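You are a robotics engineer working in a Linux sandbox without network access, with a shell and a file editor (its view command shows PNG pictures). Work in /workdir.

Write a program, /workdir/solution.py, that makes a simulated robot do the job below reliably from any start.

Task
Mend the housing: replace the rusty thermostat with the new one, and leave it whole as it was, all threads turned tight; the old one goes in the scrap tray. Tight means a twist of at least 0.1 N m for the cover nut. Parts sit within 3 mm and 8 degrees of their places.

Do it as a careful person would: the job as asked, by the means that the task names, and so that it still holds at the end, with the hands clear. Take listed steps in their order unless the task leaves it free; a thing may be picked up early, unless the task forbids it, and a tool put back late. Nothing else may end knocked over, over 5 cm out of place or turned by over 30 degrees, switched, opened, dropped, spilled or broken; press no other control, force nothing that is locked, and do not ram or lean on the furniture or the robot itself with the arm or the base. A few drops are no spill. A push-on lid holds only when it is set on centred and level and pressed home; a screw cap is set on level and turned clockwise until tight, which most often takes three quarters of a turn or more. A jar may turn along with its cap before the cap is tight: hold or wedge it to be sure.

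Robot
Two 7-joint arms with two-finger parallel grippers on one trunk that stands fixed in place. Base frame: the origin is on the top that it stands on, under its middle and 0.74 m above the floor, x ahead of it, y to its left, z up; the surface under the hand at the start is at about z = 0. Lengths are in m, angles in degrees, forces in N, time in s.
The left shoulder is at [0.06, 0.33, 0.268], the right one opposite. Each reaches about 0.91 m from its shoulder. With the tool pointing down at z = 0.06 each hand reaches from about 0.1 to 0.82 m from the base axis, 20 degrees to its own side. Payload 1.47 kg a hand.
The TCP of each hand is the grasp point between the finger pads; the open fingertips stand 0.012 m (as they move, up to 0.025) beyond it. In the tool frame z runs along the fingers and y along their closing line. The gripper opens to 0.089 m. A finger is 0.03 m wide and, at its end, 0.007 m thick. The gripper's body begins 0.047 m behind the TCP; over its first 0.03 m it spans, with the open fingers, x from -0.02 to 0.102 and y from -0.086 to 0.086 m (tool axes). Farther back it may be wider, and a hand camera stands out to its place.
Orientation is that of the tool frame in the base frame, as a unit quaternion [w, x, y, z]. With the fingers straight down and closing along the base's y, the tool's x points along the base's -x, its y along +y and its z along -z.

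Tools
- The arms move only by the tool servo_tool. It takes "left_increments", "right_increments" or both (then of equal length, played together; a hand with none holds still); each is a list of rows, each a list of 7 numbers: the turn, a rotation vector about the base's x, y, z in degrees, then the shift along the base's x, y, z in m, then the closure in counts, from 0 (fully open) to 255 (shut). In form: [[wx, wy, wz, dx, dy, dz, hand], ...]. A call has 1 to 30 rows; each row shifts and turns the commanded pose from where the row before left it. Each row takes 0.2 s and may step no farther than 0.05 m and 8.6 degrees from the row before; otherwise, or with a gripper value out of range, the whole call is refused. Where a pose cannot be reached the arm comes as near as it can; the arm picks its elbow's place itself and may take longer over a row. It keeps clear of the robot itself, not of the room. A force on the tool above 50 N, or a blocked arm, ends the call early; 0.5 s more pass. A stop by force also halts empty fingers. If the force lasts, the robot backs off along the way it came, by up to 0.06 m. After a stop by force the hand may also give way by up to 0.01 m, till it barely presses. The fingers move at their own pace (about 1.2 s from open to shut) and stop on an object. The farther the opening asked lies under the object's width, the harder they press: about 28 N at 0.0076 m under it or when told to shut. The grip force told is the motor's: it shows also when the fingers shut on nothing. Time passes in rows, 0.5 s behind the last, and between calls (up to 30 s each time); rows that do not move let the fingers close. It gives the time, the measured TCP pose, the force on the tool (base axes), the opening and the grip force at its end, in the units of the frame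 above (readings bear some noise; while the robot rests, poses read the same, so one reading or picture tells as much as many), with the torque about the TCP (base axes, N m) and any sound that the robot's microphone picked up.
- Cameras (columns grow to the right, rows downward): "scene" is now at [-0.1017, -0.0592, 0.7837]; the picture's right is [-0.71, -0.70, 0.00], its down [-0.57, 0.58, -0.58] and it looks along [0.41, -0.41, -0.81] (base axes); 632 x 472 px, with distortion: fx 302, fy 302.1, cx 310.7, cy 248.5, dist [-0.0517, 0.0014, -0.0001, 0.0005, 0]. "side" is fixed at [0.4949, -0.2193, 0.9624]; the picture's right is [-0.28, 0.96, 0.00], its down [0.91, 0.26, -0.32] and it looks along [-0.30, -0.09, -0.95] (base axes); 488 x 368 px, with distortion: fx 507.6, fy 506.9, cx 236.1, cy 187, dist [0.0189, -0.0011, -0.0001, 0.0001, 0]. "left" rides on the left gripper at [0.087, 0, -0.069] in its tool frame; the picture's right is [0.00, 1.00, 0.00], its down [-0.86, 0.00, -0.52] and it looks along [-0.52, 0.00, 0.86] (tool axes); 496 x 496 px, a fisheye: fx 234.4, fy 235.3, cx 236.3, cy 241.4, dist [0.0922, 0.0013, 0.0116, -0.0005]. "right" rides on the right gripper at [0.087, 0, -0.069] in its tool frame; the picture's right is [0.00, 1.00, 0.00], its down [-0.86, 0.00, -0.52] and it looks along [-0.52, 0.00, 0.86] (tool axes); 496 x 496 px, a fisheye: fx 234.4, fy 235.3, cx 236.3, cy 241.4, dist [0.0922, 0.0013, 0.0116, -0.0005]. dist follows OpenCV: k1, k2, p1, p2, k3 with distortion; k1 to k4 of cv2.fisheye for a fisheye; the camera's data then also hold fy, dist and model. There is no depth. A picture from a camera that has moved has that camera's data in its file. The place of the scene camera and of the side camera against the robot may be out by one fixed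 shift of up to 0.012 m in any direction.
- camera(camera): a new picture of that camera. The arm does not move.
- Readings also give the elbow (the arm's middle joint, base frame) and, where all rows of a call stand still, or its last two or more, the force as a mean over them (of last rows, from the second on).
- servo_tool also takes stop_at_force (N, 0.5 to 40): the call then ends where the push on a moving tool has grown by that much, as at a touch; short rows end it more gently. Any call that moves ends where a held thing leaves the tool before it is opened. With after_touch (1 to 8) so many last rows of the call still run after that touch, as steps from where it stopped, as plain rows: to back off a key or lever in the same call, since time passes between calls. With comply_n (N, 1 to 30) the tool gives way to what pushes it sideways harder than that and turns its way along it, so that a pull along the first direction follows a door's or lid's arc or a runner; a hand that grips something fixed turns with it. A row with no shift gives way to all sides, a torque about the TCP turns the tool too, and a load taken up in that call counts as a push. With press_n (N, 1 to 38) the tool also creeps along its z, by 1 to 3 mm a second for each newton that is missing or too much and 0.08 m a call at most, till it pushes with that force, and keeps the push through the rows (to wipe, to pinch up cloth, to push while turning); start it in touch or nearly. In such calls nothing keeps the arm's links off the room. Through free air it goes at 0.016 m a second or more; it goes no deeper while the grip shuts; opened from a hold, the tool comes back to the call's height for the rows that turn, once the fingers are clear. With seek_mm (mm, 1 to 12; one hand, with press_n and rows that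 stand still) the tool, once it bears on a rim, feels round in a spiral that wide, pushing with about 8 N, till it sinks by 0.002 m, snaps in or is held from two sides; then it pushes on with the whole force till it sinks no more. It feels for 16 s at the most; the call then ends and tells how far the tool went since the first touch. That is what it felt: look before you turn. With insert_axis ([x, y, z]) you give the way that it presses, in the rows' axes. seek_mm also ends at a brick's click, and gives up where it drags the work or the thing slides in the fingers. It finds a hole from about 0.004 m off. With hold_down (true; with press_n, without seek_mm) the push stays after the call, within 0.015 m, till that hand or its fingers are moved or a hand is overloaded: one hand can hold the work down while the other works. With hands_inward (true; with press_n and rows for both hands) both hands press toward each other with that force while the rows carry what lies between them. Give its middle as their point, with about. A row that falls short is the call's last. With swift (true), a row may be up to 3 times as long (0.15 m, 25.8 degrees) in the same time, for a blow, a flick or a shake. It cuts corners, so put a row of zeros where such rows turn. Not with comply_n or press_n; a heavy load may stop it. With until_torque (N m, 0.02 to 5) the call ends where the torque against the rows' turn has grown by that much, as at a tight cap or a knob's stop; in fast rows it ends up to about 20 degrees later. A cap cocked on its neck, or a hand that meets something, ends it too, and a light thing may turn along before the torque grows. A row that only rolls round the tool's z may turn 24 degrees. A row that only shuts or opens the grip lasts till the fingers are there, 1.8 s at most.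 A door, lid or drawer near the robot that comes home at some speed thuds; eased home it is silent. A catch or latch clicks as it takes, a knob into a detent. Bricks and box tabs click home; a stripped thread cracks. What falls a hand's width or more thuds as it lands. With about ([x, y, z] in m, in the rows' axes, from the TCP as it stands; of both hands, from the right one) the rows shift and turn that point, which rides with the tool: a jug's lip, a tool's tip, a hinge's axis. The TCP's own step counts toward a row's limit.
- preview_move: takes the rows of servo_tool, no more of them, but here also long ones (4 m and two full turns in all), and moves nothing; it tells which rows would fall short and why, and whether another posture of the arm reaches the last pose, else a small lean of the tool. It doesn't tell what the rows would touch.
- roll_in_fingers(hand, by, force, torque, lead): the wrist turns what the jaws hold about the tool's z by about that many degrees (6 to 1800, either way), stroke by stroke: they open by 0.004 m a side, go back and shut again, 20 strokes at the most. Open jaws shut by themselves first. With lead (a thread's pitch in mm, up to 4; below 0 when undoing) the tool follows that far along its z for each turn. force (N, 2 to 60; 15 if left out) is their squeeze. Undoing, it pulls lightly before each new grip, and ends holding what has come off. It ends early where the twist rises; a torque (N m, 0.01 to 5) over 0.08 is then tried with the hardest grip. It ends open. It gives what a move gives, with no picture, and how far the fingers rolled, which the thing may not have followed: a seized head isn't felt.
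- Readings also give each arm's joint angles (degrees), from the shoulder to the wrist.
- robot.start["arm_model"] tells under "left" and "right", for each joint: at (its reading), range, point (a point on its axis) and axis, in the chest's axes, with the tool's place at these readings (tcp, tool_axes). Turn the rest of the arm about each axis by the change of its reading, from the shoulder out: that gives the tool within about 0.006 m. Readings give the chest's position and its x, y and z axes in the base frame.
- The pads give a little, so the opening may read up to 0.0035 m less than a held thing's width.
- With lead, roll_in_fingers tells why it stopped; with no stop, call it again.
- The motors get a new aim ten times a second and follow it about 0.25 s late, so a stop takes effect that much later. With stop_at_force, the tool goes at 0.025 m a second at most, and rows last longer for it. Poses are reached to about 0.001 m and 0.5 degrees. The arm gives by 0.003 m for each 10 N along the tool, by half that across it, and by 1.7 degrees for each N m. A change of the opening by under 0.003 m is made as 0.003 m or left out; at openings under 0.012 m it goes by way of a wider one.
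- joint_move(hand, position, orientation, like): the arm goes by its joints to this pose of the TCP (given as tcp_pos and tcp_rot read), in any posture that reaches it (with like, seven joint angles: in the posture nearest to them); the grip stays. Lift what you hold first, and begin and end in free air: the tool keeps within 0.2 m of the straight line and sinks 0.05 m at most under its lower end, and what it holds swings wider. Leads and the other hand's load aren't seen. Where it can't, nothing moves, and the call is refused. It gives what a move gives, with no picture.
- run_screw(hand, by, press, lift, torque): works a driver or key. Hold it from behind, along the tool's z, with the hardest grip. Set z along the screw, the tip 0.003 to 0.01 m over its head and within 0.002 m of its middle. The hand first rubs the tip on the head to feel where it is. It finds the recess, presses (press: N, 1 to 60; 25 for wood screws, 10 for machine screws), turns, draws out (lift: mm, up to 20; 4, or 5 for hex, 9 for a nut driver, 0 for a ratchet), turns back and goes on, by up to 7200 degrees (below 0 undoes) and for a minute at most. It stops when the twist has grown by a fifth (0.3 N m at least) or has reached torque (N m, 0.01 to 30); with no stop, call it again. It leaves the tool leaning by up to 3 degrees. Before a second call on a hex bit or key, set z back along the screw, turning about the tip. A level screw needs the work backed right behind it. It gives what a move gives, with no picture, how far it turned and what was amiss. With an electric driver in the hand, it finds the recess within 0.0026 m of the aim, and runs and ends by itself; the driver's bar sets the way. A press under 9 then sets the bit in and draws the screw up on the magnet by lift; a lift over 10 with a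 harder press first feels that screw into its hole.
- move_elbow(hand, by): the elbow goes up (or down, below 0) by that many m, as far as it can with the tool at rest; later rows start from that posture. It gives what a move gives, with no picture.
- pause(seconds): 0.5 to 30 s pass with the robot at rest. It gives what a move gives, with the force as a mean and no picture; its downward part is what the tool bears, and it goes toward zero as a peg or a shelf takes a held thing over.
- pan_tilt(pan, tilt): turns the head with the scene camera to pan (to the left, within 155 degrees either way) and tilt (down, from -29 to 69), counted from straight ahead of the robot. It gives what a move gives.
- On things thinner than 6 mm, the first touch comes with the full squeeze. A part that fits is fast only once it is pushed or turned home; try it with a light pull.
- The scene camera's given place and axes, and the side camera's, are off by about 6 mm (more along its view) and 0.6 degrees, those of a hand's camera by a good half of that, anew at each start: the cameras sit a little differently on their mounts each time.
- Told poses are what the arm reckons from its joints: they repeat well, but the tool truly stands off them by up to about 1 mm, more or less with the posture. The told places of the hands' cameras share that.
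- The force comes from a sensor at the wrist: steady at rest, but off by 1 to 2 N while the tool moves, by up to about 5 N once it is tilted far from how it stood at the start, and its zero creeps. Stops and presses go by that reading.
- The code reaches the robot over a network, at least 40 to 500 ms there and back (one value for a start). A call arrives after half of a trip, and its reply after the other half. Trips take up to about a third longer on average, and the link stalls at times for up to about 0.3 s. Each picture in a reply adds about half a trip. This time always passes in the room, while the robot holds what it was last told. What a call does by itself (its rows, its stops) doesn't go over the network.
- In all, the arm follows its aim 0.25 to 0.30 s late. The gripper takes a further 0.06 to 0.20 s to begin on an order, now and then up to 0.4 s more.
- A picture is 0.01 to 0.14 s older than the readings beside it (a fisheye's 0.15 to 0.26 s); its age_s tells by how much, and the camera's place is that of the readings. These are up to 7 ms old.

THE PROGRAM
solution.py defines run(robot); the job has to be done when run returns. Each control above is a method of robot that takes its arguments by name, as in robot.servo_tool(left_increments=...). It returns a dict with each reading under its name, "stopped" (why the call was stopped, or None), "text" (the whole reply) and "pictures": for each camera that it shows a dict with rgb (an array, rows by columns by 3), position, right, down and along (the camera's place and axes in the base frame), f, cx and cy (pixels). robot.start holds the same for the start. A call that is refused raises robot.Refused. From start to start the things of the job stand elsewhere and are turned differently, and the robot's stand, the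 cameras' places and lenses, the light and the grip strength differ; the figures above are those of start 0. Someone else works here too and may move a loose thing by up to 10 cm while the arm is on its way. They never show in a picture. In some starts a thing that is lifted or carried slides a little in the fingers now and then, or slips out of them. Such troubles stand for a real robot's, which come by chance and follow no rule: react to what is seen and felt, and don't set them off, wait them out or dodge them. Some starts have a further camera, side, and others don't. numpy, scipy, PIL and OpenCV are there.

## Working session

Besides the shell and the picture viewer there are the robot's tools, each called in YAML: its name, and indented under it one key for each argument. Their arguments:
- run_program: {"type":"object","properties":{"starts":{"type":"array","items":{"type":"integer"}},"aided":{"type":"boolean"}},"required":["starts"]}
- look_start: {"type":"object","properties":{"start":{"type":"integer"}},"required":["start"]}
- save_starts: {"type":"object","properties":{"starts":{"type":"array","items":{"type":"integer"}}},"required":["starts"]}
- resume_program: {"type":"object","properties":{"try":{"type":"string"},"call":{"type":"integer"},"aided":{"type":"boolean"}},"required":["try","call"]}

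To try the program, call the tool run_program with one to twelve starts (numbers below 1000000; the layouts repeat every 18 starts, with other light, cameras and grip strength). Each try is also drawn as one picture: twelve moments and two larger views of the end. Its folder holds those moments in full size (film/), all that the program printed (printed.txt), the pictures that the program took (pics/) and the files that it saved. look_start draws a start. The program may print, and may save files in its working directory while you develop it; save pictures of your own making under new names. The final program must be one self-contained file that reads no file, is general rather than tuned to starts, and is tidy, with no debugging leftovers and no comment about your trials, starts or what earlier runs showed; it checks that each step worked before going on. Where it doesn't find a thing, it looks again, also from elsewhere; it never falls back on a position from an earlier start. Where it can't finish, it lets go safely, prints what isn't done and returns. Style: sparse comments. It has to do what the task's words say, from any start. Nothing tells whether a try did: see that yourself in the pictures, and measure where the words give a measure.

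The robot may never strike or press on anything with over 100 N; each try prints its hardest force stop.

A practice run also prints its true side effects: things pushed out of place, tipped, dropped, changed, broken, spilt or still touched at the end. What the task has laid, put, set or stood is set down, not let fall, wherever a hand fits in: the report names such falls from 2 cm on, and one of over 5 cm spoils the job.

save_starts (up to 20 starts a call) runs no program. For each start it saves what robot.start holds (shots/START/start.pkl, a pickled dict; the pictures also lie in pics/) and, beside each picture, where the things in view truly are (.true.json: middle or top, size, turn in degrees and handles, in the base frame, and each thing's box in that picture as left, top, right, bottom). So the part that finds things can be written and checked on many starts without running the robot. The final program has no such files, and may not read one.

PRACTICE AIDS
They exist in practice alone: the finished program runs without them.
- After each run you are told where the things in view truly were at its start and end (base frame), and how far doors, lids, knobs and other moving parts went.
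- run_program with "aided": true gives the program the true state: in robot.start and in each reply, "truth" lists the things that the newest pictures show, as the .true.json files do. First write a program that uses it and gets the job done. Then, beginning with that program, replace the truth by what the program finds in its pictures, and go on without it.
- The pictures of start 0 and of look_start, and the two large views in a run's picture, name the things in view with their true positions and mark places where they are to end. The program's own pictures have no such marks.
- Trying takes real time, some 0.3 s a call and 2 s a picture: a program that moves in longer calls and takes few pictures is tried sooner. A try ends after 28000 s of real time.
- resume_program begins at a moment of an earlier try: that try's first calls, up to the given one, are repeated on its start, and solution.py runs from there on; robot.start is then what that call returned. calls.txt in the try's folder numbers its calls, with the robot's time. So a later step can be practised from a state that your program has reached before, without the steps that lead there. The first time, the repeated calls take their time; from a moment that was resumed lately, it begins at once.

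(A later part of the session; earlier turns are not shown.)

View /workdir/tmp/m.png

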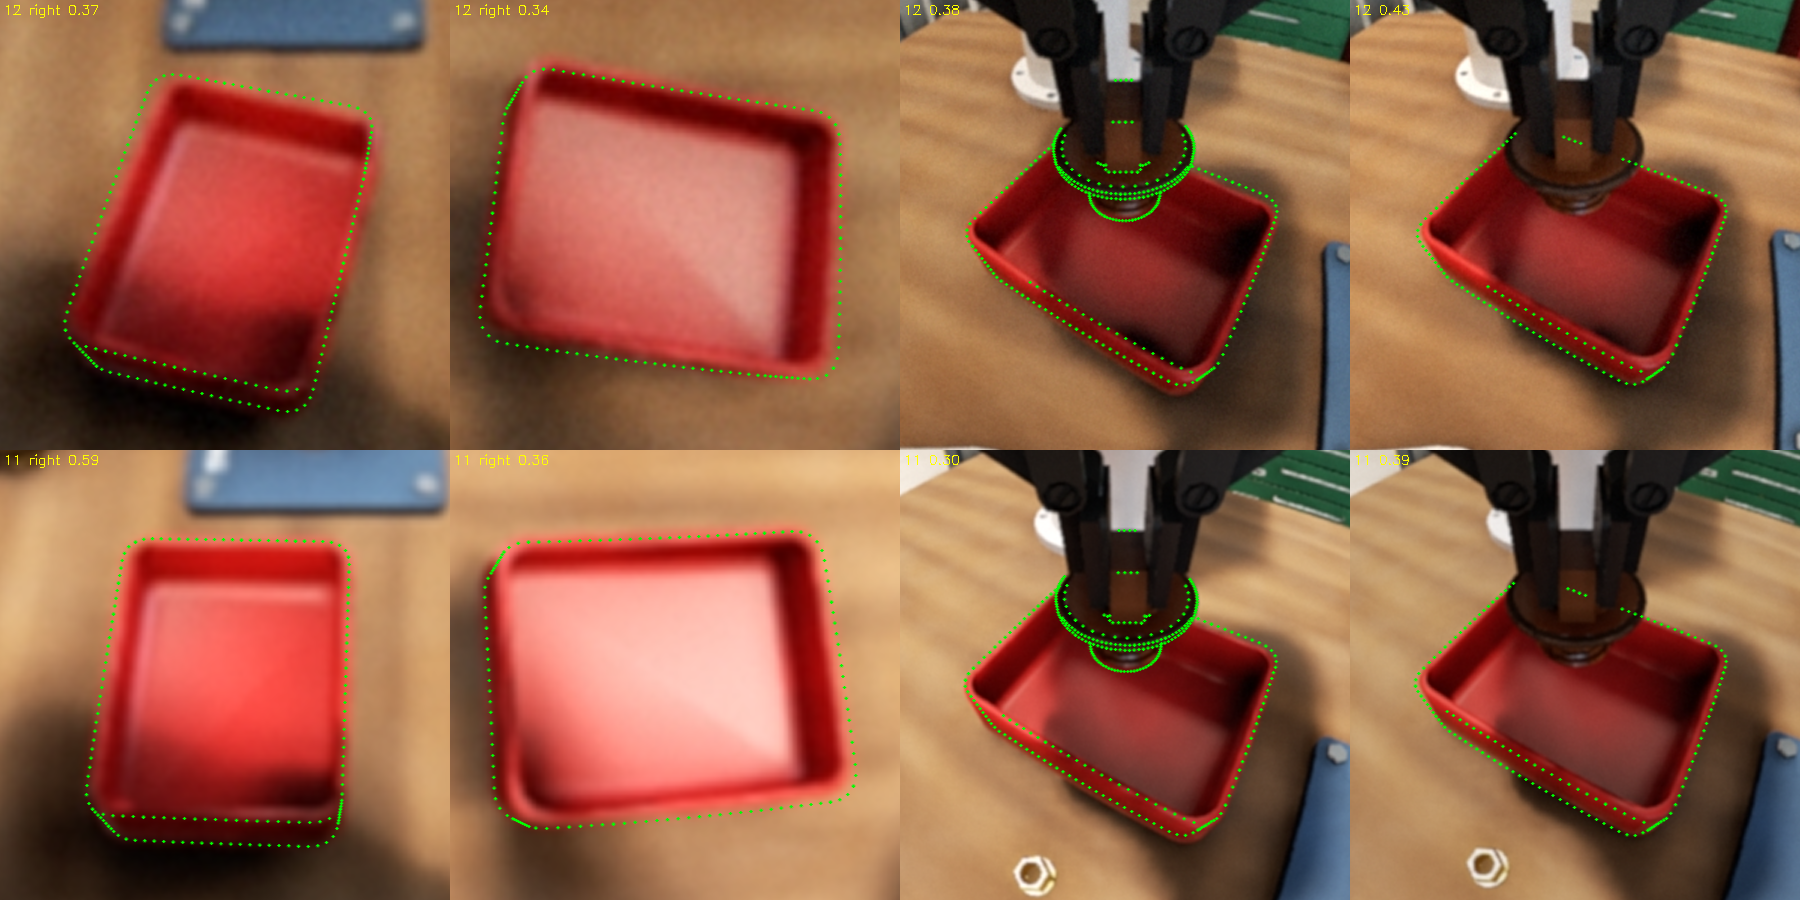

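```bash
cd /workdir && ls && wc -l parts/*.py
```

```text
build.py
cal2.py
calib.py
core.py
data.py
dev.py
dimfit.py
dims.py
ed.py
exp_collect.py
exp_keep.py
exp_t.py
lib0.py
log.txt
mock.py
mont.py
parts
pics
runs
shots
slides.py
solution.py
start0
t1.py
t2.py
t3.py
tb.sh
tmp
truths.py
view.py
wv.py
   92 parts/00_head.py
   96 parts/05_shapes.py
   50 parts/07_models.py
  101 parts/10_view.py
  100 parts/20_fit.py
  147 parts/30_arm.py
   22 parts/40_parts.py
  141 parts/50_bench.py
  118 parts/60_handler.py
  277 parts/70_job.py
 1144 total
```

```bash
cd /workdir && cat parts/00_head.py parts/05_shapes.py parts/07_models.py
```

```text
"""Replace the thermostat in the housing: nuts off, cover off, swap, cover on, nuts tight.

Things are found by fitting edge models to the pictures of the hand cameras.
Lengths are in m, angles in degrees.
"""
import copy
import functools
import itertools
import math

import cv2
import numpy as np
from scipy.spatial import ConvexHull, KDTree
from scipy.spatial.transform import Rotation

UP = np.array([0.0, 0.0, 1.0])


class Trouble(Exception):
    """A step did not work out."""


def wrap(angle, period=360.0):
    return (angle + period / 2) % period - period / 2


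def unit(v):
    return v / np.maximum(np.linalg.norm(v, axis=-1, keepdims=True), 1e-12)


def apart(a, b):
    """Distance as seen from above."""
    return np.linalg.norm(np.subtract(a, b)[..., :2], axis=-1)


def bearing(v):
    return math.degrees(math.atan2(v[1], v[0]))


def turn(vector):
    return Rotation.from_rotvec(vector, degrees=True).as_matrix()


def turn_vector(matrix):
    return Rotation.from_matrix(matrix).as_rotvec(degrees=True)


class Pose:
    def __init__(self, p=(0, 0, 0), R=None):
        self.p = np.array(p, float)
        self.R = np.eye(3) if R is None else np.array(R, float)

    def __matmul__(self, other):
        return Pose(self.p + self.R @ other.p, self.R @ other.R)

    def __call__(self, points):
        return np.asarray(points) @ self.R.T + self.p

    def inverse(self):
        return Pose(-self.R.T @ self.p, self.R.T)

    def shifted(self, by):
        return Pose(self.p + by, self.R)

    def at_height(self, z):
        return Pose([self.p[0], self.p[1], z], self.R)

    @property
    def tilt(self):
        return math.degrees(math.atan2(math.hypot(*self.R[:2, 2]), self.R[2, 2]))

    @property
    def lean(self):
        """Rotation vector that tips the vertical onto the z axis."""
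        toward = math.atan2(self.R[1, 2], self.R[0, 2])
        return self.tilt * np.array([-math.sin(toward), math.cos(toward), 0.0])

    @property
    def yaw(self):
        return bearing(turn(-self.lean) @ self.R[:, 0])


def flat(x=0.0, y=0.0, z=0.0, yaw=0.0):
    return Pose([x, y, z], turn([0, 0, yaw]))


def pitched(angle):
    return Pose(R=turn([0, angle, 0]))


def spun(pose, step, span=360):
    return [pose @ flat(yaw=yaw) for yaw in range(0, span, step)]
class Solid:
    """Convex hull of some corners. Each edge sample holds a point, its step and the two faces' normals."""

    def __init__(self, points, step=0.002):
        hull = ConvexHull(points)
        self.planes = np.unique(hull.equations.round(6), axis=0)
        self.centre = (hull.min_bound + hull.max_bound) / 2
        self.radius = np.linalg.norm(hull.points - self.centre, axis=1).max()
        samples = []
        for (face, k), other in np.ndenumerate(hull.neighbors):
            normals = hull.equations[[face, other], :3]
            if other > face and normals[0] @ normals[1] < 0.99999:
                a, b = hull.points[np.delete(hull.simplices[face], k)]
                count = math.ceil(np.linalg.norm(b - a) / step)
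                samples += [[a + (b - a) * (i + 0.5) / count, (b - a) / count, *normals] for i in range(count)]
        self.edges = np.array(samples)

    def heights(self, points):
        return points @ self.planes[:, :3].T + self.planes[:, 3]

    def hides(self, points, eye, skin):
        toward = self.centre - eye
        hidden = toward @ toward - (unit(points - eye) @ toward) ** 2 < (self.radius + skin) ** 2
        near, far = self.heights(points[hidden]) - skin, self.heights(eye) - skin
        crossing = near / np.where(near == far, 1e-12, near - far)
        enters = np.where(near > 0, np.where(far > 0, 2.0, crossing), 0.0).max(axis=1)
        hidden[hidden] = enters < np.where(far > 0, crossing, 1.0).clip(max=1.0).min(axis=1)
        return hidden


class Shape:
    """Solids, circles on their faces as (x, y, z, radius), and points of known colour."""

    def __init__(self, solids, circles=(), period=180, **colours):
        self.solids, self.period, self.colours = solids, period, colours
        rims = [[[x, y, z] + radius * v, np.cross(UP, v) * radius * math.tau / 36, UP, -UP]
                for x, y, z, radius in circles for v in ring(1.0)]
        self.edges = np.concatenate([solid.edges for solid in solids] + [np.reshape(rims, (-1, 4, 3))])
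        self.points = self.edges[:, 0]
        self.centre = (self.points.min(axis=0) + self.points.max(axis=0)) / 2
        self.radius = np.linalg.norm(self.points - self.centre, axis=1).max()


class Thing:
    def __init__(self, shape, pose):
        self.shape, self.pose = shape, pose

    @property
    def centre(self):
        return self.pose(self.shape.centre)

    @property
    def foot(self):
        return self.pose(self.shape.points)[:, 2].min()

    def hides(self, points, eye, skin=-0.0003):
        points, eye = map(self.pose.inverse(), (points, eye))
        return np.any([solid.hides(points, eye, skin) for solid in self.shape.solids], axis=0)

    def outline(self, eye):
        """Points and steps of the creases and silhouettes that face the eye."""
        point, step, first, second = self.shape.edges.transpose(1, 0, 2)
        ray = unit(self.pose.inverse()(eye) - point)
        a, b = (first * ray).sum(axis=1), (second * ray).sum(axis=1)
        shown = (a * b < 0) | (((first * second).sum(axis=1) < 0.8) & (np.minimum(a, b) > 0.2))
        return self.pose(point[shown]), step[shown] @ self.pose.R.T

    def touches(self, points, margin):
        points = self.pose.inverse()(points)
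        inside = np.zeros(len(points), bool)
        for solid in self.shape.solids:
            near = np.linalg.norm(points - solid.centre, axis=1) < solid.radius + margin
            inside[near] |= solid.heights(points[near]).max(axis=1) < margin
        return inside

    def meets(self, other, margin):
        if np.linalg.norm(self.centre - other.centre) > self.shape.radius + other.shape.radius + margin:
            return False
        return any(a.touches(b.pose(b.shape.points), margin).any() for a, b in ((self, other), (other, self)))


def ring(radius, x=0.0, y=0.0, z=0.0, sides=36):
    angles = np.arange(sides) * math.tau / sides
    return np.column_stack([x + radius * np.cos(angles), y + radius * np.sin(angles), np.full(sides, z)])


def corners(x, y):
    return [(x, y), (-x, y), (-x, -y), (x, -y)]


def oblong(length, width, radius=0.0, z=0.0):
    return np.vstack([ring(radius, x, y, z, 16) for x, y in corners(length / 2 - radius, width / 2 - radius)])


def prism(outline, low, high, step=0.002):
    return Solid([*(outline + low * UP), *(outline + high * UP)], step)
STUDS = (-0.048, 0.048)
PITCH = 0.00125
THERMOSTAT_SEAT, COVER_SEAT, NUT_SEAT, THREAD_START = 0.033, 0.062, 0.092, 0.0997
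FULL_OPENING, FINGERTIP = 0.0888, 0.0234

FLANGE = np.vstack([ring(0.035)] + [ring(0.0118, x) for x in STUDS])
HOUSING = Shape([prism(oblong(0.19, 0.1295, 0.007), 0, 0.008, 0.004), prism(FLANGE, 0.008, 0.062, 0.004)]
                + [prism(ring(0.005, x, y, sides=18), 0.008, 0.012) for x, y in corners(0.0845, 0.0543)]
                + [prism(ring(0.004, x, sides=18), 0.062, 0.101, 0.003) for x in STUDS],
                [(0, 0, 0.062, 0.028)],
                blue=[(x, y, 0.008) for x, y in corners(0.075, 0.045) + corners(0.085, 0.02) + corners(0.03, 0.055)],
                pale=[(x, 0, 0.072) for x in (-0.033, 0.033)])
COVER = Shape([prism(FLANGE, 0, 0.0095), prism(ring(0.026), 0.0095, 0.028), prism(ring(0.016), 0.028, 0.062, 0.003)]
              + [prism(ring(0.01, x), 0.0095, 0.03, 0.003) for x in STUDS],
              [(0, 0, 0.062, 0.0123)] + [(x, 0, 0.03, 0.005) for x in STUDS],
              pale=[*ring(0.022, z=0.028, sides=6), *((x, 0, 0.01) for x in (-0.054, -0.035, 0.035, 0.054))])
NUT = Shape([prism(ring(0.0084, sides=24), 0, 0.003), prism(ring(0.0075, sides=6), 0.003, 0.013, 0.0015)],
            [(0, 0, 0.013, 0.0042)], period=60, brass=ring(0.0055, z=0.006, sides=6))
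THERMOSTAT = ([prism(ring(0.0155), 0, 0.0265), prism(ring(0.0269), 0.0265, 0.029), prism(ring(0.015), 0.029, 0.031),
               Solid([*oblong(0.033, 0.012, z=0.029), *oblong(0.0265, 0.012, z=0.048)])],
              [(0, 0, 0.029, 0.0236)])
NEW = Shape(*THERMOSTAT, brass=[*ring(0.018, z=0.029, sides=6), (0, 0, 0.04)])
OLD = Shape(*THERMOSTAT, rust=NEW.colours["brass"])
TRAY = Shape([Solid([*oblong(0.125, 0.096, 0.01), *oblong(0.13, 0.1, 0.01, 0.035)], 0.004)],
             red=[(x, y, 0.035) for x, y in corners(0.052, 0.038) + corners(0.02, 0.015)])
RACK = Shape([prism(oblong(0.136, 0.065), 0, 0.032, 0.004)], [(x, 0, 0.032, 0.0175) for x in (-0.034, 0.034)],
             pale=[(x, y, 0.032) for x, y in corners(0.058, 0.023) + corners(0.006, 0.02)])
LEAFLET = Shape([Solid([(x, y, z) for x in (-0.21, 0.21) for y, z in ((-0.095, 0), (0.045, 0.265), (0.095, 0))],
                       0.008)], period=360,
                pale=[(x, y, z) for x in (-0.195, -0.07, 0.07, 0.195) for y, z in ((-0.09, 0.01), (-0.03, 0.125))],
                wood=[(x, -0.11, 0) for x in (-0.19, -0.07, 0.07, 0.19)] + [(x, -0.085, 0) for x in (-0.235, 0.235)])
PALM = Solid([*oblong(0.04, 0.11, z=0.047), *oblong(0.08, 0.12, z=0.13), *oblong(0.1, 0.1, z=0.3)], 0.012)
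CAMERA = Solid([*(oblong(0.034, 0.044) + [-0.087, 0, 0.05]), *(oblong(0.08, 0.044) + [-0.068, 0, 0.11])], 0.008)


@functools.cache
def finger_shape(opening):
    tip = -FINGERTIP + 0.0115 * (opening / FULL_OPENING) ** 3
    knuckle = 0.054 - 0.14 * opening
    pad = [(x, y, z) for x in (-0.015, 0.015) for y in (0, 0.007) for z in (0, 0.044)]
    back = [(x, 0.013, z) for x in (-0.008, 0.008) for z in (0.009, 0.044)]
    link = [(x, y, z) for x in (-0.015, 0.015)
            for y, z in ((0, 0.042), (0.02, 0.042), (knuckle, 0.06), (knuckle, 0.09), (-opening / 2, 0.09))]
    return Shape([Solid((np.array(piece) + [0, opening / 2, tip]) * [1, side, 1], 0.005)
                  for piece in (pad + back, link) for side in (1, -1)])


@functools.cache
def hand_shape(opening):
    return Shape(finger_shape(opening).solids + [PALM, CAMERA])
```

```bash
cd /workdir && cat parts/10_view.py parts/20_fit.py
```

```text
def sample(image, pixels, method=cv2.INTER_CUBIC):
    count = pixels.size // 2
    padded = np.resize(pixels.astype(np.float32), (count // 256 + 1, 256, 2))
    values = cv2.remap(image, padded, None, method)
    return values.reshape(-1, *image.shape[2:])[:count].reshape(pixels.shape[:-1] + image.shape[2:])


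def ramp(value, low, high):
    return np.clip((value - low) / (high - low), 0, 1)


def distinctness(slope):
    return slope ** 2 / (slope ** 2 + 0.06 ** 2)


class View:
    """One picture of a hand's fisheye camera."""

    def __init__(self, picture, hand, opening, mount):
        self.picture, self.hand = picture, hand
        self.fingers = Thing(finger_shape(round(opening, 3)), hand)
        axes = np.column_stack([picture["right"], picture["down"], picture["along"]])
        self.told = Pose(picture["position"], Rotation.from_matrix(axes).as_matrix())
        self.pose = self.told @ mount
        self.rgb = cv2.GaussianBlur(np.asarray(picture["rgb"], np.float32), (0, 0), 0.6)
        brightness = cv2.GaussianBlur(self.rgb.mean(axis=2), (0, 0), 5)[..., None] + 40
        self.slopes = [cv2.Scharr(self.rgb, -1, *order) / 32 / brightness for order in ((1, 0), (0, 1))]

    @property
    def mount(self):
        return self.told.inverse() @ self.pose

    def colours(self):
        red, green, blue = np.log(self.rgb + 12).transpose(2, 0, 1)
        warm, yellow, light = red - green, green - blue, self.rgb.mean(axis=2)
        brass = ramp(yellow - 1.5 * warm, 0.08, 0.22)
        wood = ramp(warm + yellow, 0.15, 0.3) * ramp(warm - yellow, 0.25, 0.12) * (1 - brass)
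        return {"blue": ramp(warm + yellow, 0.0, -0.2),
                "red": ramp(warm - 2 * yellow, 0.1, 0.35),
                "brass": np.maximum(brass, 0.6 * ramp(light, 235, 250)),
                "rust": ramp(warm - 0.8 * yellow, 0.03, 0.1) * ramp(warm - yellow, 0.6, 0.4) * ramp(light, 130, 90),
                "pale": ramp(np.hypot(warm, yellow), 0.25, 0.12) * ramp(light, 25, 60),
                "wood": wood}

    def edge_map(self):
        """Nearness of an edge, for each of eight directions."""
        dx, dy = self.slopes
        layers = []
        for nx, ny, _ in ring(1.0, sides=16)[:8].tolist():
            across, along = np.linalg.norm([dx * nx + dy * ny, dx * ny - dy * nx], axis=3)
            layers.append(distinctness(across) * (across > 2.5 * along))
        return cv2.GaussianBlur(np.dstack(layers), (0, 0), 0.8)

    def project(self, points, pose=None):
        pose = pose or self.pose
        local = (points - pose.p) @ pose.R
        radius = np.maximum(np.hypot(local[..., 0], local[..., 1]), 1e-9)
        angle = np.arctan2(radius, local[..., 2])
        k, square = self.picture["dist"], angle * angle
        scale = angle * (1 + square * (k[0] + square * (k[1] + square * (k[2] + square * k[3])))) / radius
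        return (local[..., :2] * scale[..., None] * [self.picture["f"], self.picture["fy"]]
                + [self.picture["cx"], self.picture["cy"]])

    def covers(self, points):
        """Inside the lens's circle and not behind the gripper's body."""
        ray = unit(points - self.pose.p)
        in_hand = ray @ self.hand.R
        return (ray @ self.pose.R[:, 2] > 0.62) & (in_hand[..., 0] < -1.8 * in_hand[..., 2])

    def sees(self, points, things):
        seen = self.covers(points) & ~self.fingers.hides(points, self.pose.p, 0.0015)
        for thing in things:
            seen[seen] = ~thing.hides(points[seen], self.pose.p)
        return seen

    def trace(self, things, scene, limit=5000):
        """The things' visible edges: points, their pixels, normals and lengths in the picture."""
        points, steps = map(np.concatenate, zip(*(thing.outline(self.pose.p) for thing in things)))
        stride = math.ceil(len(points) / limit)
        points, steps = points[::stride], steps[::stride] * stride
        seen = self.sees(points, [*things, *scene])
        points, steps = points[seen], steps[seen]
        pixels = self.project(points)
        along = self.project(points + steps / 2) - self.project(points - steps / 2)
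        return points, pixels, unit(along[:, ::-1] * [1, -1]), np.linalg.norm(along, axis=1)

    def snap(self, pixels, normals, reach):
        """How far along each normal the picture shows a matching edge, and how well it matches."""
        steps = np.arange(-2.5 * reach - 0.5, 2.5 * reach + 0.6, 0.5)
        line = pixels[:, None] + steps[:, None] * normals[:, None]
        dx, dy = (sample(slope, line) for slope in self.slopes)
        nx, ny = normals.T[..., None, None]
        across, along = np.linalg.norm([dx * nx + dy * ny, dx * ny - dy * nx], axis=3)
        a, b, c = across[:, :-2], across[:, 1:-1], across[:, 2:]
        peak = (b > a) & (b >= c) & (b > 1.7 * along[:, 1:-1])
        offsets = steps[1:-1] + 0.25 * peak * (c - a) / np.maximum(2 * b - a - c, 1e-9)
        matches = peak * distinctness(b) * np.exp(-0.5 * (offsets / reach) ** 2)
        best = np.arange(len(pixels)), matches.argmax(axis=1)
        return offsets[best], matches[best]
ALIKE = 0.42
HERE = np.zeros((1, 3))
SLIDING = (0.004, 0.004, 0, 0, 0, 6)
LOOSE = (0.004, 0.004, 0.004, 6, 6, 10)
MOUNT_PLAY = (0.005, 0.005, 0.006, 0.4, 0.4, 0.4)
NARROW = (3, 2, 2, 1.4, 1, 1, 0.7, 0.7)
WIDE = (8, 6, 5, 4, 3) + NARROW


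def nudge(vector):
    return Pose(vector[:3], turn(vector[3:]))


def fit(things, views, scene, play, camera_play=(0,) * 6, axes=None, reaches=NARROW):
    """Move the things as one, and the camera on its mount, till their edges lie on the pictures'.

    play is how far each of x, y, z and the three turns may be expected to be off.
    """
    play = np.array([*play, *camera_play], float)
    ways = np.diag(play)[play > 0]
    gone = np.zeros(len(ways))
    for reach in reaches:
        pivot = Pose(things[0].centre, axes)
        stiffness, pull = np.eye(len(ways)), -gone
        trials = [(pivot @ nudge(way[:6]) @ pivot.inverse(), nudge(way[6:])) for way in 0.01 * ways]
        for view in views:
            points, pixels, normals, lengths = view.trace(things, scene)
            offsets, matches = view.snap(pixels, normals, reach)
            shifts = [view.project(motion(points), view.pose @ mount) - pixels for motion, mount in trials]
            rates = (shifts * normals).sum(axis=2) / 0.01
            weighted = rates * matches * lengths / (4 * reach ** 2)
            stiffness, pull = stiffness + weighted @ rates.T, pull + weighted @ offsets
        step = np.linalg.solve(stiffness, pull)
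        gone = gone + step
        for thing in things:
            thing.pose = pivot @ nudge((step @ ways)[:6]) @ pivot.inverse() @ thing.pose
        for view in views:
            view.pose = view.pose @ nudge((step @ ways)[6:])
    return likeness(things, views, scene)


def likeness(things, views, scene, reach=1.0):
    """The share of the things' edges that the pictures show."""
    found, total = 0.0, 10.0
    for view in views:
        _, pixels, normals, lengths = view.trace(things, scene)
        found, total = found + view.snap(pixels, normals, reach)[1] @ lengths, total + lengths.sum()
    return found / total


def grid(centre, half, step):
    xs, ys = (c + step * np.arange(-int(h / step), int(h / step) + 1) for c, h in zip(centre[:2], np.broadcast_to(half, 2)))
    return np.array([(x, y, 0.0) for x in xs for y in ys])


def colour_match(shape, pose, views, shifts=HERE):
    """For each shift of the pose, how well the pictures show the shape's colours."""
    found, total = 0.0, 1.0
    for view, (colour, probes) in itertools.product(views, shape.colours.items()):
        points = pose(probes)[:, None] + shifts
        covered = view.covers(points)
        found = found + (sample(view.colours[colour], view.project(points), cv2.INTER_LINEAR) * covered).sum(axis=0)
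        total = total + covered.sum(axis=0)
    return found / total


def edge_match(thing, views, scene, shifts):
    """For each shift of the thing, how near its edges come to those in the pictures."""
    found, total = np.zeros(len(shifts)), 10.0
    for view in views:
        points, _, normals, lengths = view.trace([thing], scene, 150)
        layer = np.round(np.arctan2(normals[:, 1], normals[:, 0]) * 8 / math.pi).astype(int) % 8
        pixels = np.round(view.project(points + shifts[:, None])).astype(int).clip(0, len(view.rgb) - 1)
        found += view.edge_map[pixels[..., 1], pixels[..., 0], layer] @ lengths
        total += lengths.sum()
    return found / total


def guesses(shape, stances, spots, views, scene, seeds=4):
    """Likely poses of the shape near any of the spots, in any of the stances: by colour first, then by edges."""
    size = np.ptp(shape.points, axis=0).max()
    colours = np.array([colour_match(shape, stance, views, spots) for stance in stances])
    promise, found = colours.max(axis=0), []
    shifts = grid((0, 0), 0.06 * size + 0.006, 0.01 * size + 0.001)
    while len(found) < 2 * seeds and promise.max() > max(0.2, 0.6 * colours.max()):
        i, trials = promise.argmax(), []
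        for k in np.flatnonzero(colours[:, i] > 0.8 * promise[i]):
            pose = stances[k].shifted(spots[i])
            match = edge_match(Thing(shape, pose), views, scene, shifts)
            trials.append((match.max(), pose.shifted(shifts[match.argmax()])))
        found += sorted(trials, key=lambda trial: -trial[0])[:2]
        promise[np.linalg.norm(spots - spots[i], axis=1) < 2 * shifts.max()] = 0
    return [pose for _, pose in sorted(found, key=lambda trial: -trial[0])[:seeds]]


def seek(shape, stances, spots, views, scene, play, seeds=4):
    """The best fitting pose, or None where nothing looks like the shape."""
    things = [Thing(shape, pose) for pose in guesses(shape, stances, spots, views, scene, seeds)]
    results = [(fit([thing], views, scene, play), thing.pose) for thing in things]
    return max([(ALIKE, None), *results], key=lambda result: result[0])[1]
```

```bash
cd /workdir && cat parts/30_arm.py parts/40_parts.py parts/50_bench.py
```

```text
# Hand poses are kept upright: z runs up the wrist, y is the closing line, the camera sits at -x.
TOOL_IN_HAND = np.diag([-1.0, 1.0, -1.0])
SHUT = 0.0
CRUISE = 0.34


def hand_pose(reading, side):
    w, x, y, z = reading[side + "_tcp_rot"]
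    return Pose(reading[side + "_tcp_pos"], Rotation.from_quat([x, y, z, w]).as_matrix() @ TOOL_IN_HAND)


class Arm:
    def __init__(self, robot, side):
        self.robot, self.side, self.reading = robot, side, robot.start
        self.outward = 1 if side == "left" else -1
        self.shoulder = np.array([0.06, 0.33 * self.outward, 0.0])
        self.rest = flat(0.3, 0.58 * self.outward, CRUISE + 0.04, -135 * self.outward)
        self.aim, self.opening = self.pose, FULL_OPENING
        self.mount, self.calibrated = Pose(), False

    @property
    def pose(self):
        return hand_pose(self.reading, self.side)

    @property
    def width(self):
        return self.reading[self.side + "_grip_width"]

    @property
    def twist(self):
        return self.reading[self.side + "_wrist_torque"][2]

    def heading(self, pose):
        """Wrist roll: 0 with the camera facing away from the shoulder, at its stop near 180."""
        return wrap(pose.yaw + 180 - bearing(pose.p - self.shoulder))

    def headed(self, point, heading):
        return flat(*point, bearing(point - self.shoulder) + 180 + heading)

    def raised(self, pose, z):
        """The pose as near to that height as the arm's length allows."""
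        ceiling = math.sqrt(max(0.0, 0.71 ** 2 - apart(pose(0.25 * UP), self.shoulder) ** 2))
        return pose.at_height(max(pose.p[2], min(z, ceiling)))

    def strain(self, pose):
        """Grows toward the limits of reach and roll, and near the trunk and the other arm."""
        reach, bulk = apart(pose(0.25 * UP), self.shoulder), pose([[0, 0, 0.1], [-0.087, 0, 0.07]])
        limits = np.array([0.178 / reach, math.hypot(reach, pose.p[2]) / 0.725, abs(self.heading(pose)) / 168,
                           0.135 / apart(bulk, self.shoulder * [1, -1, 1]).min(), 0.07 / apart(bulk, 0).min()])
        return 10 * (limits ** 4).sum() + pose.tilt / 10 if limits.max() < 1 else math.inf

    def between(self, start, end, step, angle):
        """Poses from start to end, swung about the shoulder so that the wrist never meets its stop."""
        def polar(pose):
            return np.array([apart(pose.p, self.shoulder), bearing(pose.p - self.shoulder), pose.p[2],
                             self.heading(pose), *pose.lean])

        def cartesian(q):
            spot = self.shoulder + turn([0, 0, q[1]]) @ [q[0], 0, q[2]]
            return Pose(spot, turn(q[4:]) @ turn([0, 0, q[1] + q[3] - 180]))

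        a, b = polar(start), polar(end)
        d = b - a
        length = math.hypot(d[0], math.radians(d[1]) * max(a[0], b[0]), d[2])
        swing = abs(d[1] + d[3]) + np.linalg.norm(d[4:])
        count = max(1, math.ceil(length / step), math.ceil(swing / angle))
        return [cartesian(a + d * (i + 1) / count) for i in range(count)]

    def route(self, stops, step, angle):
        return [pose for a, b in itertools.pairwise([self.aim, *stops]) for pose in self.between(a, b, step, angle)]

    def rows(self, poses):
        counts = round(255 * (1 - self.opening / FULL_OPENING))
        return {self.side + "_increments": [[*turn_vector(b.R @ a.R.T).tolist(), *(b.p - a.p).tolist(), counts]
                                            for a, b in itertools.pairwise([self.aim, *poses])]}

    def call(self, control, **arguments):
        try:
            return getattr(self.robot, control)(**arguments)
        except self.robot.Refused as refusal:
            raise Trouble(f"{control} was refused: {refusal}") from None

    def can_follow(self, *stops):
        reply = self.call("preview_move", **self.rows(self.route(stops, 0.12, 45)[:30]))
        return self.side + " hand would fall short" not in reply

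    def play(self, poses, **options):
        """One row for each pose. Gives the reason for a stop, or None."""
        for first in range(0, len(poses), 30):
            line = [self.aim, *poses[first:first + 30]]
            self.reading = self.call("servo_tool", **self.rows(line[1:]), **options)
            stopped = self.reading["stopped"]
            self.aim = self.pose if stopped else line[-1]
            if stopped and "on the row's line" in stopped:
                here = self.pose
                a, b = min(itertools.pairwise(line), key=lambda ab: np.linalg.norm(ab[0].p + ab[1].p - 2 * here.p))
                way = unit(b.p - a.p)
                self.aim = Pose(a.p + way * (way @ (here.p - a.p)), here.R)
            if stopped:
                return stopped
        return None

    def move(self, *stops, step=0.04):
        """Through free air."""
        stopped = self.play(self.route(stops, step, 8.2))
        if stopped:
            raise Trouble(stopped)
        off, twisted = self.pose.p - self.aim.p, turn_vector(self.pose.R @ self.aim.R.T)
        if np.linalg.norm(off) > 0.006 or np.linalg.norm(twisted) > 4:
            self.aim = self.pose
            raise Trouble(f"the {self.side} hand fell short")
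        self.aim = Pose(self.aim.p + 0.35 * off, turn(0.35 * twisted) @ self.aim.R)

    def settle(self, pose):
        """Arrive as exactly as the joints allow; they ignore tiny steps, so each try takes a run-up."""
        self.move(pose)
        for _ in range(3):
            if apart(self.pose.p, pose.p) > 0.00045:
                self.move(pose.shifted(0.005 * UP), pose)

    def feel(self, rise, force, step=0.002):
        """Straight up or down till the force is met. Gives the reason for a stop, or None."""
        count = max(1, math.ceil(abs(rise) / step))
        return self.play([self.aim.shifted(rise * UP * (i + 1) / count) for i in range(count)], stop_at_force=force)

    def screw(self, by, step=22.5, **options):
        """Roll the wrist and follow the thread's lead. Gives the reason for a stop, or None."""
        angles = np.linspace(0, by, max(1, math.ceil(abs(by) / step)) + 1)[1:]
        lead = PITCH / 360 if self.opening == SHUT else 0
        return self.play([self.aim @ flat(z=lead * angle, yaw=angle) for angle in angles], **options)

    def fingers(self, opening):
        self.opening = opening
        self.play([self.aim])
        return self.width

    def wait(self):
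        self.reading = self.call("pause", seconds=0.5)

    def raise_elbow(self):
        self.reading = self.call("move_elbow", hand=self.side, by=0.2)
        self.aim = self.pose

    def look(self):
        self.wait()
        picture = self.call("camera", camera=self.side)["pictures"][self.side]
        return View(picture, self.pose, self.width, self.mount)
def grips(tips, yaws=(0,), leans=(0,)):
    """Hand poses in a part's frame that bring the fingertips down to the given height."""
    return [flat(z=tips + 0.015 * abs(math.sin(math.radians(lean))), yaw=yaw) @ pitched(lean) @ flat(z=FINGERTIP)
            for lean in leans for yaw in yaws]


class Part(Thing):
    """A loose part. It is steady while its height and tilt are known."""

    def __init__(self, name, shape, pose, steady=True):
        super().__init__(shape, pose)
        self.name, self.steady = name, steady
        if shape is NUT:
            self.width, self.grips = 0.013, grips(0.0045)
        elif shape is COVER:
            self.width, self.grips = 0.032, grips(0.035, yaws=range(0, 180, 30))
        else:
            self.width, self.grips = 0.012, grips(0.034, leans=(0, -12, 12, -24, 24))

    @property
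    def opening(self):
        return self.width + 0.011
TABLE = grid((0.26, 0), (0.3, 0.75), 0.005)
MIDDLE = np.array([0.28, 0.0, 0.0])
LEVELS = (0.15, 0.18, 0.21, 0.26, CRUISE)
HOVER = 0.05 * UP


class Bench:
    """What is known of the table, and how to move and look over it."""

    def __init__(self, robot):
        self.arms = [Arm(robot, side) for side in ("left", "right")]
        self.arm = self.arms[-1]
        self.things, self.parts, self.housing = [], [], None
        self.load = self.hold = None
        self.bare = np.zeros(len(TABLE), bool)

    def around(self, *things):
        return [thing for thing in self.things + self.parts if thing not in things]

    def assembly(self):
        return [self.housing] + [part for part in self.parts if part is not self.load and part.steady
                                 and apart(part.pose.p, self.housing.pose.p) < 0.055]

    def is_clear(self, pose, opening, margin, part=None):
        movers = [Thing(hand_shape(round(opening, 3)), pose)]
        if self.load and not part:
            movers.append(Thing(self.load.shape, pose @ self.hold))
        return movers[0].foot > 0 and not any(mover.meets(thing, margin) for mover in movers
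                                              for thing in self.around(part, self.load))

    def way_to(self, goal):
        """Up, across and down, as low as is safe; failing that, by the middle, where the wrist turns freely."""
        arm, start = self.arm, self.arm.aim
        lowest = max(start.p[2], goal.p[2])
        for headings in ([], [arm.heading(start), arm.heading(goal)]):
            ways = ([arm.raised(start, z), *(arm.headed(MIDDLE + z * UP, heading) for heading in headings),
                     arm.raised(goal, z), goal] for z in [lowest] + [z for z in LEVELS if z > lowest])
            clear = (way for way in ways if all(self.is_clear(pose, arm.width, 0.01)
                                                for leg in itertools.pairwise(way[:-1])
                                                for pose in arm.between(*leg, 0.015, 10)))
            for way in itertools.islice(clear, 2):
                if arm.can_follow(*way):
                    return way
        return None

    def can_work_at(self, pose, part):
        return bool(self.arm.strain(pose) < math.inf and self.is_clear(pose, part.opening, 0.002, part)
                    and self.way_to(pose))

    def go(self, goal):
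        stops = self.way_to(goal)
        if not stops:
            raise Trouble(f"the {self.arm.side} hand finds no way")
        self.arm.move(*stops)

    def use(self, arm):
        if arm is not self.arm:
            self.go(self.arm.rest)
            self.arm = arm
        if self.housing and not arm.calibrated:
            self.calibrate()

    def look(self):
        view = self.arm.look()
        if self.load:
            self.load.pose = view.hand @ self.hold
        return view

    def look_from(self, poses):
        """Views from those of the poses that the hand can take."""
        for pose in poses:
            stops = self.arm.strain(pose) < math.inf and self.is_clear(pose, self.arm.width, 0.01) and self.way_to(pose)
            if stops:
                self.arm.move(*stops)
                yield self.look()

    def ring_round(self, point, z, headings):
        return [self.arm.headed(np.array([*point[:2], z]), heading) for heading in headings]

    def calibrate(self):
        """Find how the camera sits on its hand from views all round the housing."""
        self.arm.fingers(FULL_OPENING)
        views = list(self.look_from(self.ring_round(self.housing.pose.p, 0.16, (-110, 0, 110))))
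        if len(views) > 1:
            if fit(self.assembly(), views, [], SLIDING, MOUNT_PLAY, reaches=WIDE) < ALIKE:
                raise Trouble("the housing does not look as it should")
            self.arm.mount = views[0].mount
        self.arm.calibrated = True

    def refit_housing(self, views):
        things = self.assembly()
        fit(things, views, self.around(*things), (0.0005, 0.0005, 0, 0, 0, 0.3), reaches=(2, 1.4, 1, 0.7, 0.7))

    def locate(self, part, views):
        """Refine the part's pose; it has to show in the last view."""
        period, scene = part.shape.period, self.around(part)
        stances = spun(part.pose @ flat(yaw=-period / 2), 15, period)
        pose = seek(part.shape, stances, HERE, views, scene, SLIDING if part.steady else LOOSE)
        if not pose or likeness([Thing(part.shape, pose)], views[-1:], scene) < 0.8 * ALIKE:
            raise Trouble(f"the {part.name} is not where it was")
        part.pose = pose
        level = min((0.0, 0.004, 0.008, 0.032), key=lambda z: abs(z - pose.p[2]))
        if not part.steady and pose.tilt < 5 and abs(level - pose.p[2]) < 0.002:
            part.pose, part.steady = flat(*part.centre[:2], level, pose.yaw), True
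            fit([part], views, scene, SLIDING)

    def inspect(self, part, grip):
        """Look at the part from two sides, ending above it in the attitude for the grip."""
        above = (part.pose @ grip).shifted(HOVER)
        aside = [flat(*part.centre[:2], above.p[2] + 0.02, above.yaw + swing) for swing in (-70, 70)]
        aside.sort(key=lambda pose: abs(self.arm.heading(pose) - self.arm.heading(self.arm.aim)))
        aside += [pose.shifted(0.08 * UP) for pose in aside]
        views = [] if part.steady else list(itertools.islice(self.look_from(aside), 1))
        self.go(above)
        views.append(self.look())
        self.locate(part, views)
        return views

    def search(self, part):
        """Look for a part that has fallen or been moved, from more and more places."""
        spots = grid(part.centre, 0.25, 0.004)
        for arm in sorted(self.arms, key=lambda arm: arm is not self.arm):
            self.use(arm)
            arm.fingers(FULL_OPENING)
            for z in (0.17, 0.28):
                views = list(self.look_from(self.ring_round(part.centre, z, (-110, 0, 110))))
                for stances, where in ((spun(part.pose, 15, part.shape.period), HERE),
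                                       (spun(Pose(), 15, part.shape.period), spots)):
                    pose = views and seek(part.shape, stances, where, views, self.around(part), LOOSE)
                    if pose:
                        part.pose, part.steady = pose, False
                        return
        raise Trouble(f"the {part.name} is nowhere to be seen")

    def free_spots(self, part, near):
        """Places on the bare table with room for the part, nearest first."""
        taken = np.vstack([TABLE[~self.bare]] + [thing.pose(thing.shape.points) for thing in self.around(part)])
        spots = grid((0.26, 0), (0.24, 0.66), 0.03)
        room = KDTree(taken[:, :2]).query(spots[:, :2])[0]
        spots = sorted(spots[room > max(0.04, part.shape.radius + 0.015)], key=lambda spot: apart(spot, near))
        return [pose for spot in spots[:30] for pose in spun(Pose(spot), 30)]
```

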